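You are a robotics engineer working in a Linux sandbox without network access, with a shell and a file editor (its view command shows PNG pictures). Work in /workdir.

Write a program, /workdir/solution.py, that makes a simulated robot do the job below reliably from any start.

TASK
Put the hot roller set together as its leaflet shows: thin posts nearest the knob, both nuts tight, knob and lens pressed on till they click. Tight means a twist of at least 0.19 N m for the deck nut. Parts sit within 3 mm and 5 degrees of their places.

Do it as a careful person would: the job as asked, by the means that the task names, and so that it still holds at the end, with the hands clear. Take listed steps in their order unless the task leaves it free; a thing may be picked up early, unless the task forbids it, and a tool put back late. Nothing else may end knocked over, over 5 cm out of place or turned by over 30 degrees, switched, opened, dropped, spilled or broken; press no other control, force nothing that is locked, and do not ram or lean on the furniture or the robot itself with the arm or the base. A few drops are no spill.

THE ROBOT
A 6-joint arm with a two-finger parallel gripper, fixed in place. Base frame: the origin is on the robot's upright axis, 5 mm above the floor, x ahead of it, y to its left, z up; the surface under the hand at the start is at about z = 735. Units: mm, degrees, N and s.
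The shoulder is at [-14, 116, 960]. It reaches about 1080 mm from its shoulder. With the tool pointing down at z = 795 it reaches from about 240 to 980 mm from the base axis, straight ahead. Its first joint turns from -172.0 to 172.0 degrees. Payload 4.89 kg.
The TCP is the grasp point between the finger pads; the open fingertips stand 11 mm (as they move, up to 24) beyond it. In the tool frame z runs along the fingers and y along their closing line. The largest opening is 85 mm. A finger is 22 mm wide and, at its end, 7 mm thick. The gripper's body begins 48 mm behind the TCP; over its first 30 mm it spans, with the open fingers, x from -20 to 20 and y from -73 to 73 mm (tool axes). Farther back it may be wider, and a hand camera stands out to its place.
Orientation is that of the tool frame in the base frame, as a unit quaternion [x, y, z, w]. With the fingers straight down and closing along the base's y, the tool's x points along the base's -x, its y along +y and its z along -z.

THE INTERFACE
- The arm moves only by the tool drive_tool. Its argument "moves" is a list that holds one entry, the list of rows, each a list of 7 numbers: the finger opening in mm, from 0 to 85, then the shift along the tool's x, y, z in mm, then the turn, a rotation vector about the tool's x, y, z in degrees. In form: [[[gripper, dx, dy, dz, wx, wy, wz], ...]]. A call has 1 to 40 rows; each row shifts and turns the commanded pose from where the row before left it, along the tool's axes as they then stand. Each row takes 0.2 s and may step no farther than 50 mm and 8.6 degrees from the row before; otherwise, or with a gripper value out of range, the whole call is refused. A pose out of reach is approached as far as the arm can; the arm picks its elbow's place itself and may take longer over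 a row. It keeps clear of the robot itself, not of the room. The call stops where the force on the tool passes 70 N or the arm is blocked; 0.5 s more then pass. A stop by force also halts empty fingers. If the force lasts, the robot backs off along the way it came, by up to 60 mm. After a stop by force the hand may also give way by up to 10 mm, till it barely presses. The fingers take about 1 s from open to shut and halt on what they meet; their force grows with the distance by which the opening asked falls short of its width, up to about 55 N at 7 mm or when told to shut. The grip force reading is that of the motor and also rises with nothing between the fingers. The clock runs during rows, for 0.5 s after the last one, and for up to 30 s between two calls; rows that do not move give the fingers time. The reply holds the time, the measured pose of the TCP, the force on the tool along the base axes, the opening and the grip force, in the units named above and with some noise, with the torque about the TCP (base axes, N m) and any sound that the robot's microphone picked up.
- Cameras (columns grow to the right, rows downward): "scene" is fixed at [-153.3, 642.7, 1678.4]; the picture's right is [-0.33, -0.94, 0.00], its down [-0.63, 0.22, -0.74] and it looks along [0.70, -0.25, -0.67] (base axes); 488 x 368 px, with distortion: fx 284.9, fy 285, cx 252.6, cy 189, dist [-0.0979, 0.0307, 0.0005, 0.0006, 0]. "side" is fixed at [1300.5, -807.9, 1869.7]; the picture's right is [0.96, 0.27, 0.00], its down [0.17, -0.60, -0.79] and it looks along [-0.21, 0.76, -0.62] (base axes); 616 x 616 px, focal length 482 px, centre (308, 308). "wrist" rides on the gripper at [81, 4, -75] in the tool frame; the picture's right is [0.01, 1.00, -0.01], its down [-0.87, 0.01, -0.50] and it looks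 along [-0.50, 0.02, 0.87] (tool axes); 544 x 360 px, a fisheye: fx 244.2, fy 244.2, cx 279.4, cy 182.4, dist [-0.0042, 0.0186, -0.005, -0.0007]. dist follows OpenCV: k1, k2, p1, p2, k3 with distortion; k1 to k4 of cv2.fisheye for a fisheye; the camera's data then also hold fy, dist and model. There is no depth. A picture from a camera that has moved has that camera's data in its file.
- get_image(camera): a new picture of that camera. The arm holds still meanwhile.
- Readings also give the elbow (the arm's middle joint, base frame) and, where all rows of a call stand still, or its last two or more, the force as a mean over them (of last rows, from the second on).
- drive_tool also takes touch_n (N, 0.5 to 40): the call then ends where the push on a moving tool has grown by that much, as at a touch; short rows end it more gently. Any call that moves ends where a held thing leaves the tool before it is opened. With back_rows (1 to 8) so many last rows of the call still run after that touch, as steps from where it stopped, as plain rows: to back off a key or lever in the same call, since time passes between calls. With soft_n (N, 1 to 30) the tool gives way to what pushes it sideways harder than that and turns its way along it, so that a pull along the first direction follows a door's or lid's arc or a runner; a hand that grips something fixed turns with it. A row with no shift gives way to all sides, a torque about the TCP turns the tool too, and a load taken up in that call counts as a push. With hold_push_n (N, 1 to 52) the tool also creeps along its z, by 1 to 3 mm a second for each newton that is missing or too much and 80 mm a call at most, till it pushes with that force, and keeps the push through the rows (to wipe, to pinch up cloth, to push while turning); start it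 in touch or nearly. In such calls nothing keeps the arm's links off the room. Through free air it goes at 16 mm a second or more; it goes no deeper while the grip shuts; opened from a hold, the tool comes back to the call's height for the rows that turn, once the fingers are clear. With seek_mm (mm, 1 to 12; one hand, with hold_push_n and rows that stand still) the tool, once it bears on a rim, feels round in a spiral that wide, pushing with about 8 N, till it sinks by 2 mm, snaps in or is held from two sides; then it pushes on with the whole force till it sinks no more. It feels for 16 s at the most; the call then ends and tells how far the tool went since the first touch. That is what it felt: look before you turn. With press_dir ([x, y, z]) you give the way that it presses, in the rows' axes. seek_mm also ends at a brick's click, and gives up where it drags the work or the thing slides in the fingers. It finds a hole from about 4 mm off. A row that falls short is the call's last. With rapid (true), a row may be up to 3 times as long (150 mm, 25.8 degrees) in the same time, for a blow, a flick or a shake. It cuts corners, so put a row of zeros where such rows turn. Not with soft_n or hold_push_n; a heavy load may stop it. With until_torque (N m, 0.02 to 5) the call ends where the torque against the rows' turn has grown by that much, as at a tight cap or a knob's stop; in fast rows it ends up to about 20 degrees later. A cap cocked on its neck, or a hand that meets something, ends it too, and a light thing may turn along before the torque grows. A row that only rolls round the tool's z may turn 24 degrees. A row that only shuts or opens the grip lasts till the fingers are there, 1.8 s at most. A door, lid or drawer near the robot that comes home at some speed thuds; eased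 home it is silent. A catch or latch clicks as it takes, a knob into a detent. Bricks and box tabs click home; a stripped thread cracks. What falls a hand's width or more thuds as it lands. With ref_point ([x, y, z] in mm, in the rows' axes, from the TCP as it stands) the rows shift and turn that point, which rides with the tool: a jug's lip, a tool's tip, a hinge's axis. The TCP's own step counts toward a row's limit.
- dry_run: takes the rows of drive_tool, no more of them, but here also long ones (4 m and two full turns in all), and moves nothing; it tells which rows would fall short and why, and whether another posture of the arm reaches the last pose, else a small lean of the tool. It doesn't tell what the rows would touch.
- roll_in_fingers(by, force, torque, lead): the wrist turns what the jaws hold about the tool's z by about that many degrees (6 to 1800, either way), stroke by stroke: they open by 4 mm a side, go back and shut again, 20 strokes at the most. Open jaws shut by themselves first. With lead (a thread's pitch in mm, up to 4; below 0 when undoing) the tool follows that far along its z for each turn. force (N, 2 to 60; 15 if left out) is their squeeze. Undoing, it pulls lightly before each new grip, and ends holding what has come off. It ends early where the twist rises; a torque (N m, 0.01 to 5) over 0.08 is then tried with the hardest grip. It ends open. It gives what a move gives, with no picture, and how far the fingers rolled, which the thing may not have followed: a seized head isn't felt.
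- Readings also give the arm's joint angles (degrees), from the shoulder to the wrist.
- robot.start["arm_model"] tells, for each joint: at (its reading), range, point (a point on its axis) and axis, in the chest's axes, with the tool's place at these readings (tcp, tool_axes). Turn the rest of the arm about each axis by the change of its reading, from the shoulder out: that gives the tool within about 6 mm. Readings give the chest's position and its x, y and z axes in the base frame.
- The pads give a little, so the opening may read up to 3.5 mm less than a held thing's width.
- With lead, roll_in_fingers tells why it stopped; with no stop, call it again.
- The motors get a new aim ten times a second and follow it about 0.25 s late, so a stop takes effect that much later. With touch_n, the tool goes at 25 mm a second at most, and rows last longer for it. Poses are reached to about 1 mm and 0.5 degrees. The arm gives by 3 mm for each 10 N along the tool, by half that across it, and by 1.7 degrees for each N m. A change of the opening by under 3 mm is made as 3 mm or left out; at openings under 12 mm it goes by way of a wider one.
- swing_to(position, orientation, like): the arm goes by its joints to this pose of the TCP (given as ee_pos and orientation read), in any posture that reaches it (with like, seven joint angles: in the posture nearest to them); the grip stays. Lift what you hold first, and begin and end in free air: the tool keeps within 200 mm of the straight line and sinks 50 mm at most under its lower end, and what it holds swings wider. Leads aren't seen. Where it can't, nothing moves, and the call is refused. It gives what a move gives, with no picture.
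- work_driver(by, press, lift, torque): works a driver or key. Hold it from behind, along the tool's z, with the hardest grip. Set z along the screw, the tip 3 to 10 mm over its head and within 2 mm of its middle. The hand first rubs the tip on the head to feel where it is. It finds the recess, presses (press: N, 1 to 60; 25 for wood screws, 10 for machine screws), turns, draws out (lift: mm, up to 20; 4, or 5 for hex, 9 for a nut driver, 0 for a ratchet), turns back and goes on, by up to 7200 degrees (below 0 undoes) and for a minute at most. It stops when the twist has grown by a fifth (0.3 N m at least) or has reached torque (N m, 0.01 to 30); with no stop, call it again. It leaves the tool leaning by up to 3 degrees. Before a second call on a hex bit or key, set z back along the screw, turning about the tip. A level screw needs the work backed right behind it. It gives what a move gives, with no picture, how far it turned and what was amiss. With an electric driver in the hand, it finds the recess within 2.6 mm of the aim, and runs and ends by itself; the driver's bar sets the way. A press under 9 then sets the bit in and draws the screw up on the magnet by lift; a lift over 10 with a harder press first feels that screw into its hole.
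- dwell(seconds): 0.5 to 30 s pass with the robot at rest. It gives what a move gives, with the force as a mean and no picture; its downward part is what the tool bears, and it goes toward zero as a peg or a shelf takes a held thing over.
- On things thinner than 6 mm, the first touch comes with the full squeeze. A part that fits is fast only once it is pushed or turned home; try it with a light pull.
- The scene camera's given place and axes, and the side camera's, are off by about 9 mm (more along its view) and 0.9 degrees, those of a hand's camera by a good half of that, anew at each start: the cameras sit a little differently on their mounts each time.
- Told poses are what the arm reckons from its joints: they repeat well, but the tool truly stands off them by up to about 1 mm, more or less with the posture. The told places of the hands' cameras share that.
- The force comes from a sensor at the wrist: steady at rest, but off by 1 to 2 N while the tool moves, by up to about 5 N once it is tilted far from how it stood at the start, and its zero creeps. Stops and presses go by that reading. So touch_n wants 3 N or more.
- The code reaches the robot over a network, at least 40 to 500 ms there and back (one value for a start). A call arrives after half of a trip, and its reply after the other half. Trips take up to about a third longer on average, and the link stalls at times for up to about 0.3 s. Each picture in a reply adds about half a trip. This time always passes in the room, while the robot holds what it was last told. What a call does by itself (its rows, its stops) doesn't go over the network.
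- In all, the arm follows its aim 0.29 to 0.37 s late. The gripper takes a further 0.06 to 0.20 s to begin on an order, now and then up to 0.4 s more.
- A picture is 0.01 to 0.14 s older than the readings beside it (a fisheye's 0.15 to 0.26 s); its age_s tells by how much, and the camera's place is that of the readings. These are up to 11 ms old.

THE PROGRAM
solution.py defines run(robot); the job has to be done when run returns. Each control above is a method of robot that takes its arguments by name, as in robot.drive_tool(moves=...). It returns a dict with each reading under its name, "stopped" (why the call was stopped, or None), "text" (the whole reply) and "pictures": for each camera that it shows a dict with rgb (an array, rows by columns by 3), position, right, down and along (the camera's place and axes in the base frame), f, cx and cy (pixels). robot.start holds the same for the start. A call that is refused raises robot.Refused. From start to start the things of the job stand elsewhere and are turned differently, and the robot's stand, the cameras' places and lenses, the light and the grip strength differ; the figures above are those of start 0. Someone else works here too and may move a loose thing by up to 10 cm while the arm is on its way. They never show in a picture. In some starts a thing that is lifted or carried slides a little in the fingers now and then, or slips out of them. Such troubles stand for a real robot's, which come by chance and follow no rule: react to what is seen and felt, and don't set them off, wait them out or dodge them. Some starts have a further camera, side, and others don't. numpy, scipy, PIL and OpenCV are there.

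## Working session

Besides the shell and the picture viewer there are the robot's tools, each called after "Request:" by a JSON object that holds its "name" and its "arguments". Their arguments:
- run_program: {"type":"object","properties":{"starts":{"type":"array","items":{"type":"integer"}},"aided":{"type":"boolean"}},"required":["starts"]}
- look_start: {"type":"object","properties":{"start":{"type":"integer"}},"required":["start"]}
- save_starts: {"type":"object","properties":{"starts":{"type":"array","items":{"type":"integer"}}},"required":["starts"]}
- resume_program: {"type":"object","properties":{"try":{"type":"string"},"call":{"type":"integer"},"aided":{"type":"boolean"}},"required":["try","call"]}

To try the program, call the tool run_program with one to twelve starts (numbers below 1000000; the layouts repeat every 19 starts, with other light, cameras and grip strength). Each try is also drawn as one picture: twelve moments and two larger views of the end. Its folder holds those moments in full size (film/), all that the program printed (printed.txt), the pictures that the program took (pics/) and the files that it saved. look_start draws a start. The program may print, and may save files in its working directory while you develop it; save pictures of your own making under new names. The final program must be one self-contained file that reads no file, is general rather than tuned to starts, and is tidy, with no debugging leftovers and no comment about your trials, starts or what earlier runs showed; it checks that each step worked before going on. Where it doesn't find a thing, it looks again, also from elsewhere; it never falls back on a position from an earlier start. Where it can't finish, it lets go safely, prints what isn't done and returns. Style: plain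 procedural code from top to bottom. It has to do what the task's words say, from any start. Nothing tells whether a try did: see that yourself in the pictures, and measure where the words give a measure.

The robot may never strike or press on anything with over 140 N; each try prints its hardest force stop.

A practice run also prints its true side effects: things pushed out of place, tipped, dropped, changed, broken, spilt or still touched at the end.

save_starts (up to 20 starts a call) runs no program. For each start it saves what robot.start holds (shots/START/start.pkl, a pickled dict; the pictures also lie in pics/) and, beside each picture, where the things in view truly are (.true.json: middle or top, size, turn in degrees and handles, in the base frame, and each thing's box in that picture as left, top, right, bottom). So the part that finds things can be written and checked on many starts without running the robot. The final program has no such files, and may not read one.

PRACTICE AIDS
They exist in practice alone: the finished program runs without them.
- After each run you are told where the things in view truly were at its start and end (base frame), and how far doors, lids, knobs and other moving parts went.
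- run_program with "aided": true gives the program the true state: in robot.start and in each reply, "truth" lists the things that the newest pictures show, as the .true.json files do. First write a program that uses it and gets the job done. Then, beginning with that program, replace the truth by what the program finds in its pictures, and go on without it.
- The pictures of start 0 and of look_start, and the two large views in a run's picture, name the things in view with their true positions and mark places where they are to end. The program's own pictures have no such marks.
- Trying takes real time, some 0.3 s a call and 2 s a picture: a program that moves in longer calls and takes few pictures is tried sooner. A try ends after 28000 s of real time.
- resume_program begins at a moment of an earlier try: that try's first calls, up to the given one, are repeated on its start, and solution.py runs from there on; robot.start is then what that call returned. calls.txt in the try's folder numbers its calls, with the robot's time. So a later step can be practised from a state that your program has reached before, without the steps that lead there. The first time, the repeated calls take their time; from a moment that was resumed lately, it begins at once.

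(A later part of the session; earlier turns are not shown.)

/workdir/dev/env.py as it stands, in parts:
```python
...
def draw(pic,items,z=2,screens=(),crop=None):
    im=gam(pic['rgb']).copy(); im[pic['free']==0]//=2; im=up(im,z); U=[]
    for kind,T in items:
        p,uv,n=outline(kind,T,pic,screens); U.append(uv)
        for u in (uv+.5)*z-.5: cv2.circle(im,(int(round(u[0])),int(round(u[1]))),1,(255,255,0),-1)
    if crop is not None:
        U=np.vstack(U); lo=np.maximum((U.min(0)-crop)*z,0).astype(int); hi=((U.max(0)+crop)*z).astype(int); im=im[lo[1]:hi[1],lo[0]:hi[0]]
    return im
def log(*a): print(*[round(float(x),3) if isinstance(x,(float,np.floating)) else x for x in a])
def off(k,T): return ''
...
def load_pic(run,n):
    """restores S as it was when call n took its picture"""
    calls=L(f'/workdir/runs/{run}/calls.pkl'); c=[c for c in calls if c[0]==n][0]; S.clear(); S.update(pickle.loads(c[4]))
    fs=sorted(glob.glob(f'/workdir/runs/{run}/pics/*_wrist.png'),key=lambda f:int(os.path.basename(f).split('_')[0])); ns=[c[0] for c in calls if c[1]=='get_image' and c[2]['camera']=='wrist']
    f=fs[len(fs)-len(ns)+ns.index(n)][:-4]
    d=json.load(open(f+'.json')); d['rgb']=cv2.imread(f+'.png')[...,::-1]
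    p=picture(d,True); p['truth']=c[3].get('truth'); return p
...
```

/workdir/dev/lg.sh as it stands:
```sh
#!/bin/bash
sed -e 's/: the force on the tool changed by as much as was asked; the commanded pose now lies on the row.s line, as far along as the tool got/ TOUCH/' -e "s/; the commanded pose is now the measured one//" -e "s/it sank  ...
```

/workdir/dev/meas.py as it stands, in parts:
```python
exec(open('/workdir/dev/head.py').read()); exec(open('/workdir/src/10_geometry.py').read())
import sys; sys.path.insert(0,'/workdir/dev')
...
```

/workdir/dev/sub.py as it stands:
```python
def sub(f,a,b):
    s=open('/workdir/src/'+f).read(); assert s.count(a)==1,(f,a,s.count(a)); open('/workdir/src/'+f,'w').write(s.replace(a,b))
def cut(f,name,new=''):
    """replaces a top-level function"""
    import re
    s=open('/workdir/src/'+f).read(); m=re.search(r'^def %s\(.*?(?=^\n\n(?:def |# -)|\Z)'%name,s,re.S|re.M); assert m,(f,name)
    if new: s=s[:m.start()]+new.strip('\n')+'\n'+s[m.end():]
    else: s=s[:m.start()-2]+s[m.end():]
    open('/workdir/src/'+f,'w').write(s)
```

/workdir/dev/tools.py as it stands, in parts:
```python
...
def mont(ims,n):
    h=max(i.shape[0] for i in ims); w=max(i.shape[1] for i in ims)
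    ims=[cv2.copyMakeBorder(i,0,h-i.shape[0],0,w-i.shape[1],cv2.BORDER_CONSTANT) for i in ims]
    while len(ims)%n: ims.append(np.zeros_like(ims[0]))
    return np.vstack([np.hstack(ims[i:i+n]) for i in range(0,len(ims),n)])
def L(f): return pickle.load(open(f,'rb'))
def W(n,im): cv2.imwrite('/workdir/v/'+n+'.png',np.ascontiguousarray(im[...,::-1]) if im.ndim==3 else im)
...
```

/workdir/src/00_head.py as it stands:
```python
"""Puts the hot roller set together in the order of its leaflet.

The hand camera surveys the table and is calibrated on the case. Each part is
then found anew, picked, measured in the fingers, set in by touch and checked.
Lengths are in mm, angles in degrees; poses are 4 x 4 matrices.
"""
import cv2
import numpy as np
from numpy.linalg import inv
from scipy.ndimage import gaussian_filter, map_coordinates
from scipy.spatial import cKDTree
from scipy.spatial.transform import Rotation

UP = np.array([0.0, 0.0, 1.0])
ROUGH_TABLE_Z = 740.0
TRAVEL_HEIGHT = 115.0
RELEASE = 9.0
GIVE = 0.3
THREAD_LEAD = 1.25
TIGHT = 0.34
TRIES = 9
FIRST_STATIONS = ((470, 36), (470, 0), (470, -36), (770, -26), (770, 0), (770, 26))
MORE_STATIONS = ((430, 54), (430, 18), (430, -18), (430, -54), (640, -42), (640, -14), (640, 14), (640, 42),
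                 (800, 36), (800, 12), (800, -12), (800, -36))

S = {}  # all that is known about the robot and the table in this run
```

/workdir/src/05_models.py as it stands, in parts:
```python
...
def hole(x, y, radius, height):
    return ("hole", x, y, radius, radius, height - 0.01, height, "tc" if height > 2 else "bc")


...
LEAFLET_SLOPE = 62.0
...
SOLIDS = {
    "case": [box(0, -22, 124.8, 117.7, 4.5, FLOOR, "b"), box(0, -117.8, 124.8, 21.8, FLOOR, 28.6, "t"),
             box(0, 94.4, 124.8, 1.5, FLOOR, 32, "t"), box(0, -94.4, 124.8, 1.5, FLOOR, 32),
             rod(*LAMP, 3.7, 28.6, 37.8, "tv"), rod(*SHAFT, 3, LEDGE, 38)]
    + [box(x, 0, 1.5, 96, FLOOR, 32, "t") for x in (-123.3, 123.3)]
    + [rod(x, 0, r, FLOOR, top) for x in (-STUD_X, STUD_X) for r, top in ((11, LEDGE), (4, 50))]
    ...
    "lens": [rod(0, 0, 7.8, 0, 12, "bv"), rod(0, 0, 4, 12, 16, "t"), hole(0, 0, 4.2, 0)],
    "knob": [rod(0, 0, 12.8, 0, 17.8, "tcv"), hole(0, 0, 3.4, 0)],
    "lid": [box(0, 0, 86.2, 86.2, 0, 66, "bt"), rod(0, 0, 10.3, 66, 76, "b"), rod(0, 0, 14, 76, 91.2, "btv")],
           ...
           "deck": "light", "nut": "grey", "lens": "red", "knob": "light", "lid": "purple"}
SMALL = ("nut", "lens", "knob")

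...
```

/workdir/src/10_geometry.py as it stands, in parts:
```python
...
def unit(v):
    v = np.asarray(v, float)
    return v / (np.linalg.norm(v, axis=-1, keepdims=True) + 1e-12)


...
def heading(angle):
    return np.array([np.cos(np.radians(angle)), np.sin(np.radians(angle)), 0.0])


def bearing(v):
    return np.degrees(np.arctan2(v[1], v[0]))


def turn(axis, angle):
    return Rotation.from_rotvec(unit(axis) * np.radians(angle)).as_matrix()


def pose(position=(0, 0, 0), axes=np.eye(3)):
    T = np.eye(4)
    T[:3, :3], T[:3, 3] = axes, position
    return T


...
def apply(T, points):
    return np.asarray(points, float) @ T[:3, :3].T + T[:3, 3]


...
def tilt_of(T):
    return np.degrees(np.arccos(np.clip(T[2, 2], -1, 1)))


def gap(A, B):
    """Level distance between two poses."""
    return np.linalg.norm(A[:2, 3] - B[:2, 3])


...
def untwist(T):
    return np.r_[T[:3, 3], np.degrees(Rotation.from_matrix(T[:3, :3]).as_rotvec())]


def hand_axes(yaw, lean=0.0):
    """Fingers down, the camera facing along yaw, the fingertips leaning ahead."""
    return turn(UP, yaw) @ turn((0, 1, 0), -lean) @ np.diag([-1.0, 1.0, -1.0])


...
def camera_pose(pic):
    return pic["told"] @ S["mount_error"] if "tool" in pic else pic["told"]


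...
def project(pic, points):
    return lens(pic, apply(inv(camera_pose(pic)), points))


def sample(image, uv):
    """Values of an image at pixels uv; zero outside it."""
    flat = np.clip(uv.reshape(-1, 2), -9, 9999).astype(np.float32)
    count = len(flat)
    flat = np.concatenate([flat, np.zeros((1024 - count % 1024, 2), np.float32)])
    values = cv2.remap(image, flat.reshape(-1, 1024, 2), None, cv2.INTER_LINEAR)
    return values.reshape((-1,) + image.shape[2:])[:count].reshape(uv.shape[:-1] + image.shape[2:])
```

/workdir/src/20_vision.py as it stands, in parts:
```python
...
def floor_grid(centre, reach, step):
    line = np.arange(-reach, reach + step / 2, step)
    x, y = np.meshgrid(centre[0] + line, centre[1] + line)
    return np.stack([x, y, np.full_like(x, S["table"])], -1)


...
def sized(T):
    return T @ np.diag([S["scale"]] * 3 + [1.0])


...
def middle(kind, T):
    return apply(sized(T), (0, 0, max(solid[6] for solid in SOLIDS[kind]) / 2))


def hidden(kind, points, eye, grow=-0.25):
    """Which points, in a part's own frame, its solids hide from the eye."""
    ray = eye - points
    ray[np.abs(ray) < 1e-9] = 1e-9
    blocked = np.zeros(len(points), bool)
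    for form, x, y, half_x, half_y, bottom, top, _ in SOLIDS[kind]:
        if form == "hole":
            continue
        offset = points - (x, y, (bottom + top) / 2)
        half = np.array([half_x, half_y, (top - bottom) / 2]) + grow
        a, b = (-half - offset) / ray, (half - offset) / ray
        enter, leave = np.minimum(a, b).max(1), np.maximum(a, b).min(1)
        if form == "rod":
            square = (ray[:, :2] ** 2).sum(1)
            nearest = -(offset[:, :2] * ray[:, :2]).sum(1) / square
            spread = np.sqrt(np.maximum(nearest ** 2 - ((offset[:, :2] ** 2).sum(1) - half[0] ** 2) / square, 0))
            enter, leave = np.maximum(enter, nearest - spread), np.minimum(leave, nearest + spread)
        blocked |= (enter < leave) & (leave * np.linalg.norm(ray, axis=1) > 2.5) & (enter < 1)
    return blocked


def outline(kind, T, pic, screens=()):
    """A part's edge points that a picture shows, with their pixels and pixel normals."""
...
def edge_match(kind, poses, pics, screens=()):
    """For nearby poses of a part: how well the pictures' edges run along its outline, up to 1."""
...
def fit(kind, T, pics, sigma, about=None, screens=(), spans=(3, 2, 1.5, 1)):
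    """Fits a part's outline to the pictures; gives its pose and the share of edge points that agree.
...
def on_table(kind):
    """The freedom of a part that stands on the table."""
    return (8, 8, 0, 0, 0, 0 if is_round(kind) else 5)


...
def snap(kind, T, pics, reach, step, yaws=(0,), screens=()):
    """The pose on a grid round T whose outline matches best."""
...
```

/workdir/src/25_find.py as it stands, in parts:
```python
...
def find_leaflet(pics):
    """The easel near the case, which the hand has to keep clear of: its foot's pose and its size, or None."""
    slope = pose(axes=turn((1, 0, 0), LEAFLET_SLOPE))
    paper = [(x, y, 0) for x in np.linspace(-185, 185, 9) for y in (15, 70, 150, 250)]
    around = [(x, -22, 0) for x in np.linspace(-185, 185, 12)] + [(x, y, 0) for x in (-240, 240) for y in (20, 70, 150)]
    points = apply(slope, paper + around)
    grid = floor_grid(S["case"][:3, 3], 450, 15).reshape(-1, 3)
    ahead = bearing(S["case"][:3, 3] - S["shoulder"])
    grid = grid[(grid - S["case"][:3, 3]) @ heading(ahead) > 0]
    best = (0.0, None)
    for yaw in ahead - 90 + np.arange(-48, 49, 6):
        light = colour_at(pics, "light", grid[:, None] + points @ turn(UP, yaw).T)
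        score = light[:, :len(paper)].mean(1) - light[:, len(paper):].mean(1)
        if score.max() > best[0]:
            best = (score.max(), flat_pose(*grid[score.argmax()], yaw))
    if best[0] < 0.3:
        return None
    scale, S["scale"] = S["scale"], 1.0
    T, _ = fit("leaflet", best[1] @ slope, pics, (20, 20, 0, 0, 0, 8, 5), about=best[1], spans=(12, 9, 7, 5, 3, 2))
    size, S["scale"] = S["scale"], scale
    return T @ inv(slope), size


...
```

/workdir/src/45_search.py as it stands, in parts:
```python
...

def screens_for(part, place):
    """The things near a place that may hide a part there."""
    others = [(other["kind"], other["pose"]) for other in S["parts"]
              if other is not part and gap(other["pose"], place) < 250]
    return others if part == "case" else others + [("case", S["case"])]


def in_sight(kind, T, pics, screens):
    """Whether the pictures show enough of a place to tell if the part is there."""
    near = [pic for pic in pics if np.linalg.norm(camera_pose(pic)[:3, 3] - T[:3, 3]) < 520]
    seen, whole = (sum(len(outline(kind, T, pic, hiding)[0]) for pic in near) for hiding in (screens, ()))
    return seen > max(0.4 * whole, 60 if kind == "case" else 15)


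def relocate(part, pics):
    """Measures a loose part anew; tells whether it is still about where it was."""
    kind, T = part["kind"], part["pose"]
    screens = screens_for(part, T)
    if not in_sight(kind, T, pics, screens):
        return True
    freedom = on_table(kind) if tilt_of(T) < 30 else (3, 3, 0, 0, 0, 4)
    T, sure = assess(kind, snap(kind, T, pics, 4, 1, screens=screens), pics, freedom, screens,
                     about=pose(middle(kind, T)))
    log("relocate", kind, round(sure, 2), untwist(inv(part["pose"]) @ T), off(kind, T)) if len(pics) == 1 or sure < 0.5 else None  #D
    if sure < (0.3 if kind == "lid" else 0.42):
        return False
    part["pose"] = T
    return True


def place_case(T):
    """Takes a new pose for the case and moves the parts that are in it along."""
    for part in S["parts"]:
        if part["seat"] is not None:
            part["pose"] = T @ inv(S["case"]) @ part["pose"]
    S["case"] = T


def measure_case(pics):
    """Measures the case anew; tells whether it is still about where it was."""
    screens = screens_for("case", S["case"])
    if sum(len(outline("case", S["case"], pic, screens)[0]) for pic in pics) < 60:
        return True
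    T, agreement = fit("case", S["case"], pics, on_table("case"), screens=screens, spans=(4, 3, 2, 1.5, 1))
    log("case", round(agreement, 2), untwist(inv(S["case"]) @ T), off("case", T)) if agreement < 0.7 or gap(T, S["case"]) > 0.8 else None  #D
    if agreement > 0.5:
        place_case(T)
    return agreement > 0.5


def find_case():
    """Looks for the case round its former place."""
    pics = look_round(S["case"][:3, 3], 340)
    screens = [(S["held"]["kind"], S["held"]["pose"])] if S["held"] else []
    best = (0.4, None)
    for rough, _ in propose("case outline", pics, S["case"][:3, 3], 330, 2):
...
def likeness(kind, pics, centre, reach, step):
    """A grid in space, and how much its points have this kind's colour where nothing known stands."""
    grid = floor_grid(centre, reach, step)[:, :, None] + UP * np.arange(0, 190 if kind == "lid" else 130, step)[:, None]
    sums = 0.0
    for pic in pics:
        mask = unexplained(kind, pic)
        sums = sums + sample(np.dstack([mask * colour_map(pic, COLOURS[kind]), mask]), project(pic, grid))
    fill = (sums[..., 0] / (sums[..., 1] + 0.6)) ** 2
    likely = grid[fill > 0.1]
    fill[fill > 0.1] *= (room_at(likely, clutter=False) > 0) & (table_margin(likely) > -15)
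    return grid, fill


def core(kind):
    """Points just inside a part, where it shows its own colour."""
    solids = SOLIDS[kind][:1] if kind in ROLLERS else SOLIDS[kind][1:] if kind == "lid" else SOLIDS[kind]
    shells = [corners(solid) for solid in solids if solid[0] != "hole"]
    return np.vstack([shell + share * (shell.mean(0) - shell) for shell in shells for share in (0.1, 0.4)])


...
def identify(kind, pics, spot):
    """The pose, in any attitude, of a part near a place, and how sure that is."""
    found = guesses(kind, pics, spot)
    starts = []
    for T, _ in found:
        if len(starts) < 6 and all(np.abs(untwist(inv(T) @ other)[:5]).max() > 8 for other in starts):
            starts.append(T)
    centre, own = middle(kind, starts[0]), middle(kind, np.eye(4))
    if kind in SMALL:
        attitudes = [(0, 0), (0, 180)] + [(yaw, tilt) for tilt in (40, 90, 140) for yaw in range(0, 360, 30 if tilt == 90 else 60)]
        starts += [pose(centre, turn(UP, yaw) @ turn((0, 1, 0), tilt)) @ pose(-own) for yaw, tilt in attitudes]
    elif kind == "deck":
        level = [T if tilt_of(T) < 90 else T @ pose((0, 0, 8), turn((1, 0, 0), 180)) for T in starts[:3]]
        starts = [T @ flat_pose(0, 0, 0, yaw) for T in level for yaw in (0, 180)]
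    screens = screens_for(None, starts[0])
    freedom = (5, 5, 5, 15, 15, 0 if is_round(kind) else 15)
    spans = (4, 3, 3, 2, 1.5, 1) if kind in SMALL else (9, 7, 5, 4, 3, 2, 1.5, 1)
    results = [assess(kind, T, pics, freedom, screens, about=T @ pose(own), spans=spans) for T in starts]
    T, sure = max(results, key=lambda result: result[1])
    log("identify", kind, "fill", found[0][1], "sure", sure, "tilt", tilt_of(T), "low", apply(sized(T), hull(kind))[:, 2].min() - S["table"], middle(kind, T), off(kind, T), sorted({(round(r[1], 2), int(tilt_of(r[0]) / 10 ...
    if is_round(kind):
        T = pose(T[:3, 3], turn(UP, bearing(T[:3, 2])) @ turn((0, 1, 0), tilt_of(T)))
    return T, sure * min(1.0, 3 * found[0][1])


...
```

View /workdir/v/a.png

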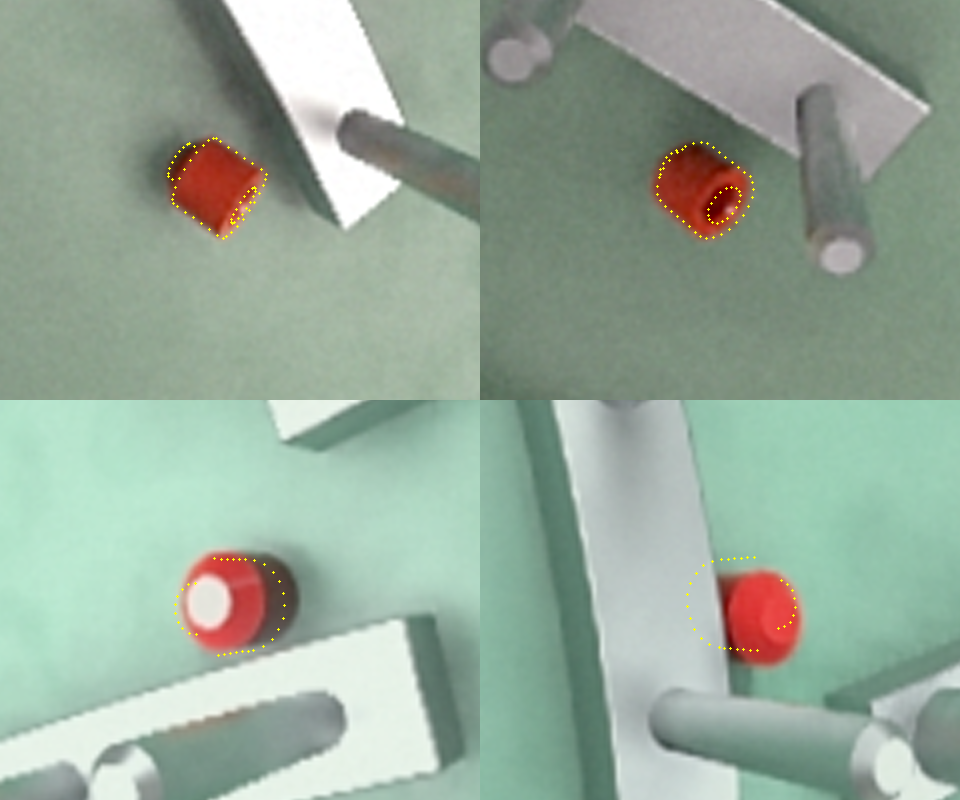

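```bash
cd /workdir && cat > /tmp/a.py <<'E'
exec(open('/workdir/dev/env.py').read())
ims=[]
run='012_start16'
load_pic(run,123); T=[q for q in S['parts'] if q['kind']=='knob'][0]['pose']
load_pic(run,96); T0=[q for q in S['parts'] if q['kind']=='knob'][0]['pose']
for n,T in ((115,T),(117,T),(119,T),(121,T),(123,T),(96,T0)):
    p=load_pic(run,n); u=project(p,middle('knob',T)).astype(int); im=draw(p,[('knob',T)],5); ims.append(im[max(u[1]-35,0)*5:(u[1]+35)*5,max(u[0]-35,0)*5:(u[0]+35)*5])
W('a',mont(ims,3))
E
python3 /tmp/a.py
```

```text
(no output)
```

View /workdir/v/a.png

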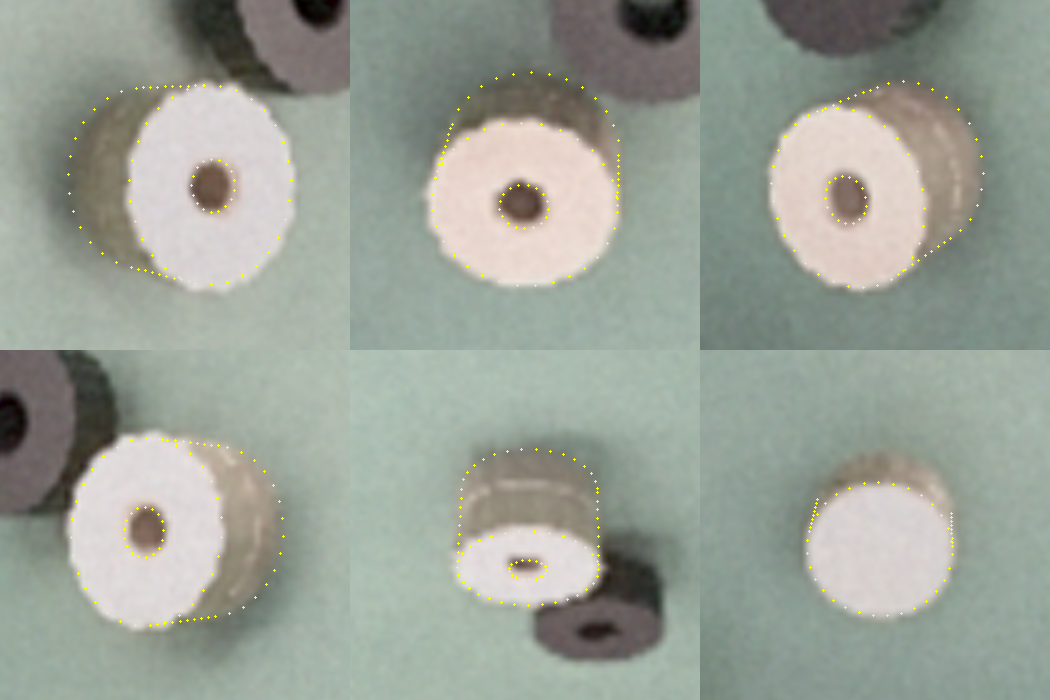

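```bash
cd /workdir && cat > /tmp/a.py <<'E'
exec(open('/workdir/dev/env.py').read())
ims=[]
for run in ['010_start4','010_start6','010_start7','010_start12']+[f'012_start{s}' for s in range(13,19)]:
    C=L(f'/workdir/runs/{run}/calls.pkl'); ns=[c[0] for c in C if c[1]=='get_image']
    pics=[load_pic(run,n) for n in ns[:13]]
    foot,size=S['leaflet']; T=foot@pose(axes=turn((1,0,0),LEAFLET_SLOPE))
    x,y=np.meshgrid(np.linspace(-207,207,414),np.linspace(294,0,294)); P=apply(T,np.stack([x,y,0*x],-1)*size)
    tot=0;ws=0
    for p in pics:
        uv=project(p,P); ray=camera_pose(p)[:3,3]-P; w=(sample(p['free'],uv)*np.maximum(ray@T[:3,2],0)/np.linalg.norm(ray,axis=-1)**3*1e5)**6
        tot=tot+w[...,None]*sample(p['rgb'].astype(np.float32),uv); ws=ws+w
    im=(tot/(ws[...,None]+1e-20)).astype(np.uint8); cv2.putText(im,run[9:],(4,16),0,0.6,(255,0,0),2); ims.append(im)
W('a',mont(ims,4))
E
python3 /tmp/a.py
```

```text
(no output)
```

View /workdir/v/a.png

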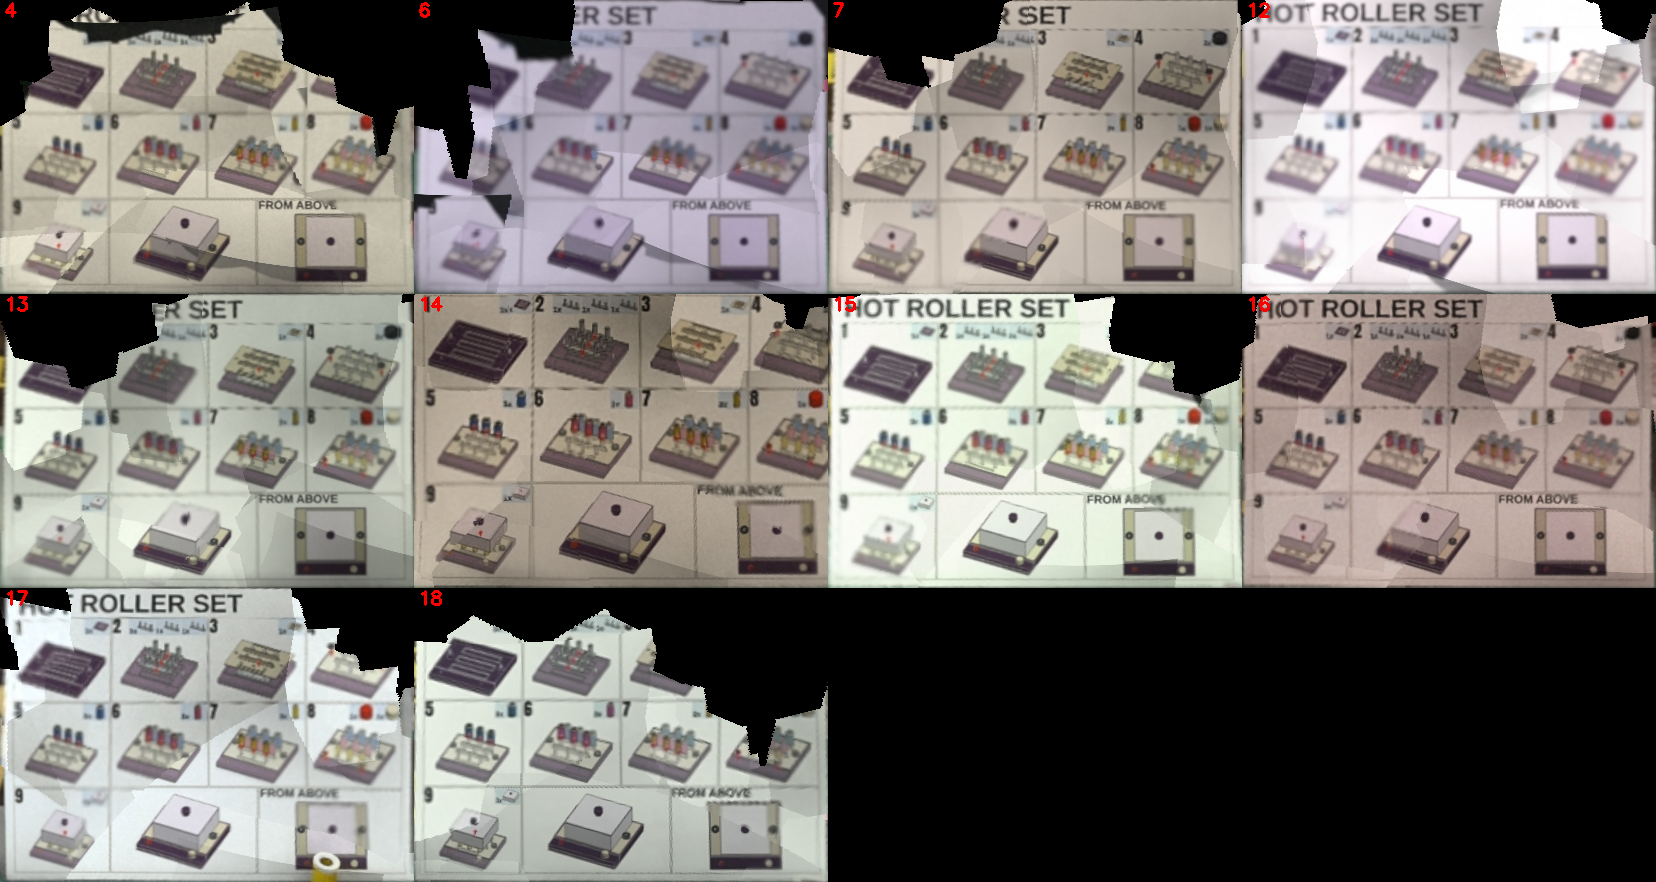

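```bash
cd /workdir && cat > /tmp/a.py <<'E'
exec(open('/workdir/dev/env.py').read())
for run in ['010_start4','010_start6','010_start7','010_start12']+[f'012_start{s}' for s in range(13,19)]:
    C=L(f'/workdir/runs/{run}/calls.pkl'); ns=[c[0] for c in C if c[1]=='get_image']
    pics=[load_pic(run,n) for n in ns[:12]][:11]
    foot,size=S['leaflet']; sc=S['scale']; slope=pose(axes=turn((1,0,0),LEAFLET_SLOPE))
    out=[]
    for dx in (-20,0,20):
        S['scale']=1.0; f0=foot@pose((dx,0,0))
        T,a=fit('leaflet',f0@slope,pics,(20,20,0,0,0,8,3),about=f0,spans=(12,9,7,5,3,2)); out.append((round(a,2),round(S['scale'],3),untwist(inv(foot)@T@inv(slope))[[0,1,5]].round(1)))
    print(run,round(size,3),round(sc,3),*out)
E
python3 /tmp/a.py | sed -e 's/np.float64//g' -e 's/array//g'
```

```text
010_start4 1.052 1.006 ((0.72), (0.978), ([-13.7,  -0. ,   0.1])) ((0.8), (1.047), ([ 0.5, -0.1,  0. ])) ((0.8), (1.047), ([ 0.5, -0.1,  0. ]))
010_start6 1.014 1.008 ((0.88), (1.013), ([-0.4,  0. , -0. ])) ((0.88), (1.013), ([-0.4, -0. , -0. ])) ((0.88), (1.013), ([-0.4,  0. , -0. ]))
010_start7 1.044 1.027 ((0.67), (1.008), ([-4.6, -0.3,  0.1])) ((0.71), (1.043), ([-0.8,  0.1, -0.1])) ((0.71), (1.043), ([-0.8,  0.1, -0.1]))
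010_start12 0.949 0.957 ((0.69), (0.957), ([1. , 0.6, 0.1])) ((0.7), (0.957), ([1. , 0.6, 0.1])) ((0.7), (0.957), ([1. , 0.6, 0.1]))
012_start13 1.049 1.029 ((0.68), (1.024), ([-3.5, -0.1, -0. ])) ((0.75), (1.048), ([ 0., -0.,  0.])) ((0.74), (1.048), ([0.1, 0. , 0. ]))
012_start14 0.973 0.941 ((0.63), (0.971), ([-1.3,  0.1,  0. ])) ((0.65), (0.973), ([ 0., -0., -0.])) ((0.64), (1.06), ([18.4, -0.2, -0. ]))
012_start15 0.948 1.002 ((0.82), (0.948), ([-0.,  0., -0.])) ((0.82), (0.948), ([ 0.,  0., -0.])) ((0.83), (0.948), ([0., 0., 0.]))
012_start16 0.978 0.952 ((0.7), (0.978), ([ 0., -0., -0.])) ((0.71), (0.978), ([ 0., -0., -0.])) ((0.7), (0.978), ([-0., -0., -0.]))
012_start17 1.03 0.981 ((0.67), (1.03), ([0., 0., 0.])) ((0.67), (1.03), ([ 0., -0.,  0.])) ((0.67), (1.03), ([0.1, 0. , 0. ]))
012_start18 1.027 0.924 ((0.87), (1.026), ([-0.,  0., -0.])) ((0.86), (1.027), ([0., 0., 0.])) ((0.86), (1.027), ([0., 0., 0.]))
```

```bash
cd /workdir && cp -r src dev/src_012 && cat > /tmp/ed.py <<'E'
exec(open('/workdir/dev/sub.py').read())
sub('00_head.py','TRIES = 9','TRIES = 12')
sub('05_models.py','hole(0, 0, 3.4, 0)],','hole(0, 0, 3, 0)],')
sub('05_models.py','SMALL = ("nut", "lens", "knob")','CAPS = ("lens", "knob")\nSMALL = ("nut", *CAPS)')
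sub('25_find.py','''    scale, S["scale"] = S["scale"], 1.0
    T, _ = fit("leaflet", best[1] @ slope, pics, (20, 20, 0, 0, 0, 8, 5), about=best[1], spans=(12, 9, 7, 5, 3, 2))
    size, S["scale"] = S["scale"], scale
    return T @ inv(slope), size
''','''    scale, results = S["scale"], []
    for aside in (-15, 0, 15):
        S["scale"], foot = 1.05, best[1] @ pose((aside, 0, 0))
        T, agreement = fit("leaflet", foot @ slope, pics, (20, 20, 0, 0, 0, 8, 5), foot, spans=(12, 9, 7, 5, 3, 2))
        results.append((agreement + S["scale"] / 2, T @ inv(slope), S["scale"]))
    S["scale"] = scale
    return max(results, key=lambda result: result[0])[1:]
''')
sub('20_vision.py','''def hidden(kind''','''def end_for_end(kind):
    """Turns a part over about its middle."""
    return pose(2 * middle(kind, np.eye(4)), turn((0, 1, 0), 180))


def hidden(kind''')
cut('20_vision.py','assess','''
def bore_shows(kind, T, pics):
    """How much darker the middle of a cap's underside is than the face round it; 0.2 where it isn't seen."""
    radius = 0.75 * SOLIDS[kind][0][3]
    points = apply(sized(T), [[r * heading(angle) for angle in range(0, 360, 30)] for r in (1.3, radius)])
    shares = []
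    for pic in pics:
        uv = project(pic, points)
        if unit(T[:3, 3] - camera_pose(pic)[:3, 3]) @ T[:3, 2] > 0.35 and sample(pic["free"], uv).min() > 0.99:
            bore, face = np.median(sample(pic["rgb"], uv).max(-1), 1)
            shares.append(np.clip(1 - bore / (face + 1), 0, 0.4))
    return np.mean(shares or [0.2])


def assess(kind, T, pics, sigma, screens=(), **options):
    """Fits a part; gives its pose and how sure that is, up to about 1."""
    T, agreement = fit(kind, T, pics, sigma, screens=screens, **options)
    sure = (agreement + edge_match(kind, [T], pics, screens)[0]) / 2
    if kind in CAPS:
        sure += 0.3 * (bore_shows(kind, T, pics) - bore_shows(kind, T @ end_for_end(kind), pics))
    return T, sure
''')
cut('45_search.py','screens_for','''
def parts_near(place, but=None):
    """The parts that may hide something at a place, as (kind, pose)."""
    return [(part["kind"], part["pose"]) for part in S["parts"] if part is not but and gap(part["pose"], place) < 250]


def screens_for(part, place):
    return parts_near(place, part) + [("case", S["case"])]
''')
sub('45_search.py','60 if kind == "case" else 15)','15)')
cut('45_search.py','relocate','''
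def relocate(part, pics):
    """Measures a loose part anew; tells whether it is still about where and how it was."""
    kind, T = part["kind"], part["pose"]
    screens = screens_for(part, T)
    if not in_sight(kind, T, pics, screens):
        return True
    freedom = on_table(kind) if tilt_of(T) < 30 else (3, 3, 0, 0, 0, 4)
    results = [assess(kind, snap(kind, start, pics, 4, 1, screens=screens), pics, freedom, screens,
                      about=pose(middle(kind, T))) for start in [T] + [T @ end_for_end(kind)] * (kind in SMALL)]
    T, sure = results[0]
    log("relocate", kind, round(sure, 2), round(results[-1][1], 2), untwist(inv(part["pose"]) @ T), off(kind, T)) if len(pics) == 1 or sure < 0.5 else None  #D
    if sure < max(0.3 if kind == "lid" else 0.42, results[-1][1] - 0.1):
        return False
    part["pose"] = T
    return True
''')
cut('45_search.py','measure_case','''
def measure_case(pics):
    """Measures the case anew; tells whether it is still about where it was."""
    before, screens = S["case"], parts_near(S["case"])
    if sum(len(outline("case", before, pic, screens)[0]) for pic in pics) < 60:
        return True
    T, agreement = fit("case", before, pics, (0.5, 0.5, 0, 0, 0, 0.25), screens=screens, spans=(2, 1.5, 1))
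    wanted = agreement + 0.12
    for shift in [(x, y, 0) for x in (0, -3, 3) for y in (0, -3, 3)] if agreement < 0.8 else []:
        other = fit("case", before @ pose(shift), pics, on_table("case"), screens=screens)
        if other[1] > max(wanted, agreement):
            T, agreement = other
    log("case", round(agreement, 2), untwist(inv(S["case"]) @ T), off("case", T)) if agreement < 0.6 or gap(T, S["case"]) > 1 else None  #D
    if agreement > 0.5:
        place_case(T)
    return agreement > 0.5
''')
sub('45_search.py','''    grid = floor_grid(centre, reach, step)[:, :, None] + UP * np.arange(0, 190 if kind == "lid" else 130, step)[:, None]
''','''    heights = np.arange(0, 130, step) + (60 if kind == "lid" else 0)
    grid = floor_grid(centre, reach, step)[:, :, None] + UP * heights[:, None]
''')
sub('45_search.py','''        attitudes = [(0, 0), (0, 180)] + [(yaw, tilt) for tilt in (40, 90, 140) for yaw in range(0, 360, 30 if tilt == 90 else 60)]
        starts += [pose(centre, turn(UP, yaw) @ turn((0, 1, 0), tilt)) @ pose(-own) for yaw, tilt in attitudes]
''','''        starts += [pose(centre, tipped(yaw, tilt)) @ pose(-own)
                   for tilt, step in ((0, 360), (40, 60), (90, 30), (140, 60), (180, 360)) for yaw in range(0, 360, step)]
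    elif kind == "lid":
        knob = core(kind).mean(0) * S["scale"]
        starts = [pose(apply(starts[0], knob), turn(heading(side), tilt) @ turn(UP, yaw)) @ pose(-knob)
                  for side, tilt in ((0, 0), (0, 11), (90, 11), (180, 11), (270, 11)) for yaw in range(0, 90, 13)]
''')
sub('45_search.py','''        T = pose(T[:3, 3], turn(UP, bearing(T[:3, 2])) @ turn((0, 1, 0), tilt_of(T)))
''','''        T = pose(T[:3, 3], tipped(bearing(T[:3, 2]), tilt_of(T)))
''')
sub('10_geometry.py','''def pose(position''','''def tipped(yaw, tilt):
    """Axes whose z is tilted towards yaw."""
    return turn(UP, yaw) @ turn((0, 1, 0), tilt)


def pose(position''')
sub('10_geometry.py','return turn(UP, yaw) @ turn((0, 1, 0), -lean) @ np.diag','return tipped(yaw, -lean) @ np.diag')
E
python3 /tmp/ed.py; cat > /tmp/a.py <<'E'
exec(open('/workdir/dev/env.py').read())
import re
for s in range(13,19):
    run=f'012_start{s}'; C=L(f'/workdir/runs/{run}/calls.pkl'); ns=[c[0] for c in C if c[1]=='get_image']; seen=0
    for l in open(f'/workdir/runs/{run}/log.txt'):
        m=re.match(r'\[(\d+) \d+s\] identify (lens|knob|lid) fill.*? sure (\S+) tilt (\S+).*?\[(.*?)\]',l)
        if m and float(m[3])>.2:
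            i=ns.index(int(m[1])); pics=[load_pic(run,n) for n in ns[i-3:i+1]]; S['clutter']=cKDTree([(0,0,0)])
            spot=np.array(m[5].split(),float)+(UP*36 if m[2]=='lid' else 0); print(s,m[1],'was',m[3],m[4],end=' ');t=time.time(); identify(m[2],pics,spot)
        m=re.match(r'\[(\d+) \d+s\] relocate (lens|knob|nut) ',l)
        if m and seen<5:
            seen+=1; p=load_pic(run,int(m[1])); part=min([q for q in S['parts'] if q['kind']==m[2]],key=lambda q:gap(q['pose'],p['tool'])); print(s,m[1],round(tilt_of(part['pose'])),end=' '); relocate(part,[p])
E
python3 /tmp/a.py | sed -e 's/np.float64//g' -e 's/  */ /g'
```

```text
13 25 0 relocate lens 0.72 0.49 [0.15 0.73 0. 0. 0. 0. ] 
13 50 was 0.555 95.181 identify lens fill 0.613 sure 0.565 tilt 94.753 low -0.094 [424.52 287.57 754.5 ] [((0.56), 90), ((0.56), 30), ((0.5), 10), ((0.49), 10), ((0.47), 50)]
13 52 95 relocate lens 0.52 0.43 [ 0.04 -0.32 -0.42 -0.41 -0. -0.04] 
13 65 90 relocate lens 0.64 0.41 [-0. 0.24 0.24 0.01 0. 0. ] 
13 78 90 relocate lens 0.6 0.46 [ 0. -0.07 -0.38 0.65 -0. 0. ] 
13 91 90 relocate lens 0.6 0.41 [-0. 0.82 -0.56 0.12 0. 0. ] 
14 25 0 relocate lens 0.65 0.5 [0.94 0.86 0. 0. 0. 0. ] 
14 50 was 0.741 136.981 identify lens fill 0.542 sure 0.795 tilt 137.197 low -0.094 [264.53 385.66 751.73] [((0.8), 140), ((0.79), 140), ((0.74), 40), ((0.57), 20), ((0.55), 10)]
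15 25 0 relocate lens 0.71 0.56 [ 1.29 -1.31 0. 0. 0. 0. ] 
15 50 was 0.712 0.812 identify lens fill 0.48 sure 0.776 tilt 0.688 low -0.306 [654.71 -92.92 752.51] [((0.78), 0), ((0.59), 10), ((0.51), 30), ((0.5), 30), ((0.46), 40)]
16 25 0 relocate lens 0.73 0.56 [ 1.81 -0.19 0. 0. 0. 0. ] 
16 50 was 0.636 91.154 identify lens fill 0.476 sure 0.758 tilt 91.005 low 0.042 [576.48 223.92 750.32] [((0.76), 90), ((0.75), 90), ((0.54), 10), ((0.48), 40), ((0.48), 30)]
16 52 91 relocate lens 0.61 0.5 [ 0.01 -0.31 -0.47 0.25 0. 0. ] 
16 65 0 relocate lens 0.75 0.55 [-0.66 -1.24 -0. 0. -0. -0. ] 
16 96 0 relocate knob 0.86 0.57 [0.16 0.2 0. 0. 0. 0. ] 
16 113 0 relocate nut 0.68 0.43 [ 0.34 -0.8 0. 0. 0. 0. ] 
16 121 was 0.685 179.792 identify knob fill 0.461 sure 0.633 tilt 0.621 low 0.292 [380.54 443.74 751.69] [((0.63), 0), ((0.38), 40), ((0.34), 90), ((0.34), 50), ((0.34), 40)]
17 25 0 relocate lens 0.72 0.57 [0.81 0.43 0. 0. 0. 0. ] 
17 50 was 0.768 2.275 identify lens fill 0.49 sure 0.808 tilt 2.049 low -0.083 [ 51.64 764.03 747.78] [((0.81), 0), ((0.54), 180), ((0.51), 40), ((0.5), 30), ((0.48), 40)]
17 52 2 relocate lens 0.78 0.47 [ 2.13 0.86 0.08 0. -0. -0. ] 
17 81 0 relocate knob 0.87 0.56 [0.28 0.24 0. 0. 0. 0. ] 
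17 106 was 0.71 84.883 identify knob fill 0.423 sure 0.832 tilt 84.453 low -0.527 [402.14 773.32 752.5 ] [((0.83), 80), ((0.82), 80), ((0.7), 80), ((0.67), 90), ((0.54), 90)]
17 108 85 relocate knob 0.72 0.75 [-0. -0.28 -0.02 0.22 0. -0.02] 
17 121 90 relocate knob 0.68 0.56 [ 0. 0.14 -1.24 0.7 0. 0. ] 
18 25 0 relocate lens 0.71 0.56 [0.53 0.37 0. 0. 0. 0. ] 
18 50 was 0.607 91.58 identify lens fill 0.438 sure 0.676 tilt 91.697 low 0.351 [154.97 839.04 756.75] [((0.68), 90), ((0.63), 90), ((0.54), 30), ((0.52), 50), ((0.52), 10)]
18 52 92 relocate lens 0.44 0.48 [-0.01 -0.4 0.2 -0.57 0. -0.02] 
18 65 90 relocate lens 0.63 0.52 [ 0. -0.26 -1.27 -0.48 -0. -0. ] 
18 78 0 relocate lens 0.75 0.58 [-1.44 2.07 0.01 -0. -0. 0. ] 
18 105 0 relocate knob 0.92 0.61 [-0.06 -0.57 0. 0. 0. 0. ] 
18 154 was 0.816 0.897 identify knob fill 0.548 sure 0.875 tilt 0.976 low -0.832 [248.01 574.72 756.68] [((0.87), 0), ((0.78), 0), ((0.58), 180), ((0.49), 30), ((0.39), 80)]
18 588 was 0.267 10.854 identify lid fill 0.532 sure 0.732 tilt 5.681 low 28.905 [427.35 641.53 828.81] [((0.73), 10), ((0.44), 0), ((0.42), 10), ((0.32), 10), ((0.31), 10)]
18 636 was 0.702 5.809 identify lid fill 0.524 sure 0.705 tilt 5.8 low 29.034 [427.45 641.81 828.87] [((0.71), 10), ((0.7), 10), ((0.43), 10), ((0.33), 10), ((0.32), 10)]
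18 660 was 0.734 6.057 identify lid fill 0.542 sure 0.735 tilt 6.053 low 28.999 [425.82 639.28 828.55] [((0.73), 10), ((0.36), 0), ((0.31), 10), ((0.3), 10), ((0.29), 10)]
18 684 was 0.316 12.417 identify lid fill 0.489 sure 0.698 tilt 0.194 low 28.848 [411.69 646.37 820.42] [((0.7), 0), ((0.69), 0), ((0.36), 10), ((0.35), 0), ((0.32), 10)]
18 732 was 0.689 0.287 identify lid fill 0.481 sure 0.689 tilt 0.3 low 28.776 [411.38 646.53 820.51] [((0.69), 0), ((0.4), 0), ((0.38), 10), ((0.38), 0), ((0.37), 10)]
```

```bash
cd /workdir && cat > /tmp/ed.py <<'E'
exec(open('/workdir/dev/sub.py').read())
sub('45_search.py','''    freedom = on_table(kind) if tilt_of(T) < 30 else (3, 3, 0, 0, 0, 4)
    results = [assess(kind, snap(kind, start, pics, 4, 1, screens=screens), pics, freedom, screens,
                      about=pose(middle(kind, T))) for start in [T] + [T @ end_for_end(kind)] * (kind in SMALL)]
''','''    upright = tilt_of(T) < 30
    freedom = on_table(kind) if upright else (3, 3, 0, 0, 0, 4)
    starts = [T, T @ end_for_end(kind)] if upright and kind in SMALL else [T]
    results = [assess(kind, snap(kind, start, pics, 4, 1, screens=screens), pics, freedom, screens,
                      about=pose(middle(kind, T))) for start in starts]
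''')
sub('45_search.py','''    results = [assess(kind, T, pics, freedom, screens, about=T @ pose(own), spans=spans) for T in starts]
    T, sure = max(results, key=lambda result: result[1])
''','''    fitted = lambda T: assess(kind, T, pics, freedom, screens, about=T @ pose(own), spans=spans)
    merit = lambda result: result[1] - min(np.abs(tilt_of(result[0]) - RESTING_TILTS).min() / 150, 0.1)
    results = sorted(map(fitted, starts), key=merit, reverse=True)
    if kind in SMALL:
        results += [fitted(T @ end_for_end(kind)) for T, _ in results[:3]]
    T, sure = max(results, key=merit)
''')
sub('05_models.py','SMALL = ("nut", *CAPS)','SMALL = ("nut", *CAPS)\nRESTING_TILTS = np.array([0, 90, 137, 180])  # upright, on its side, on its cone, upside down')
E
python3 /tmp/ed.py; sed -i 's/(lens|knob|lid) fill/(lens|knob) fill/; s/seen<5/seen<0/' /tmp/a.py; python3 /tmp/a.py | sed -e 's/np.float64//g' -e 's/  */ /g'
```

```text
13 50 was 0.555 95.181 identify lens fill 0.613 sure 0.565 tilt 94.753 low -0.094 [424.52 287.57 754.5 ] [((0.56), 90), ((0.56), 30), ((0.5), 10), ((0.49), 10), ((0.47), 50)]
14 50 was 0.741 136.981 identify lens fill 0.542 sure 0.795 tilt 137.197 low -0.094 [264.53 385.66 751.73] [((0.8), 140), ((0.79), 140), ((0.75), 40), ((0.74), 40), ((0.73), 40)]
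15 50 was 0.712 0.812 identify lens fill 0.48 sure 0.776 tilt 0.688 low -0.306 [654.71 -92.92 752.51] [((0.78), 0), ((0.59), 10), ((0.51), 30), ((0.5), 30), ((0.46), 180)]
16 50 was 0.636 91.154 identify lens fill 0.476 sure 0.758 tilt 91.005 low 0.042 [576.48 223.92 750.32] [((0.76), 90), ((0.75), 90), ((0.54), 10), ((0.48), 40), ((0.48), 30)]
16 121 was 0.685 179.792 identify knob fill 0.461 sure 0.753 tilt 179.697 low 0.014 [380.64 443.72 751.34] [((0.75), 180), ((0.63), 0), ((0.38), 40), ((0.34), 150), ((0.34), 90)]
17 50 was 0.768 2.275 identify lens fill 0.49 sure 0.822 tilt 2.105 low -0.174 [ 51.64 764.04 747.72] [((0.82), 0), ((0.81), 0), ((0.54), 180), ((0.51), 40), ((0.5), 30)]
17 106 was 0.71 84.883 identify knob fill 0.423 sure 0.832 tilt 84.453 low -0.527 [402.14 773.32 752.5 ] [((0.83), 80), ((0.82), 80), ((0.7), 80), ((0.67), 90), ((0.54), 90)]
18 50 was 0.607 91.58 identify lens fill 0.438 sure 0.676 tilt 91.697 low 0.351 [154.97 839.04 756.75] [((0.68), 90), ((0.63), 90), ((0.54), 30), ((0.52), 50), ((0.52), 10)]
18 154 was 0.816 0.897 identify knob fill 0.548 sure 0.875 tilt 0.976 low -0.832 [248.01 574.72 756.68] [((0.87), 0), ((0.78), 0), ((0.58), 180), ((0.49), 30), ((0.39), 80)]
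```

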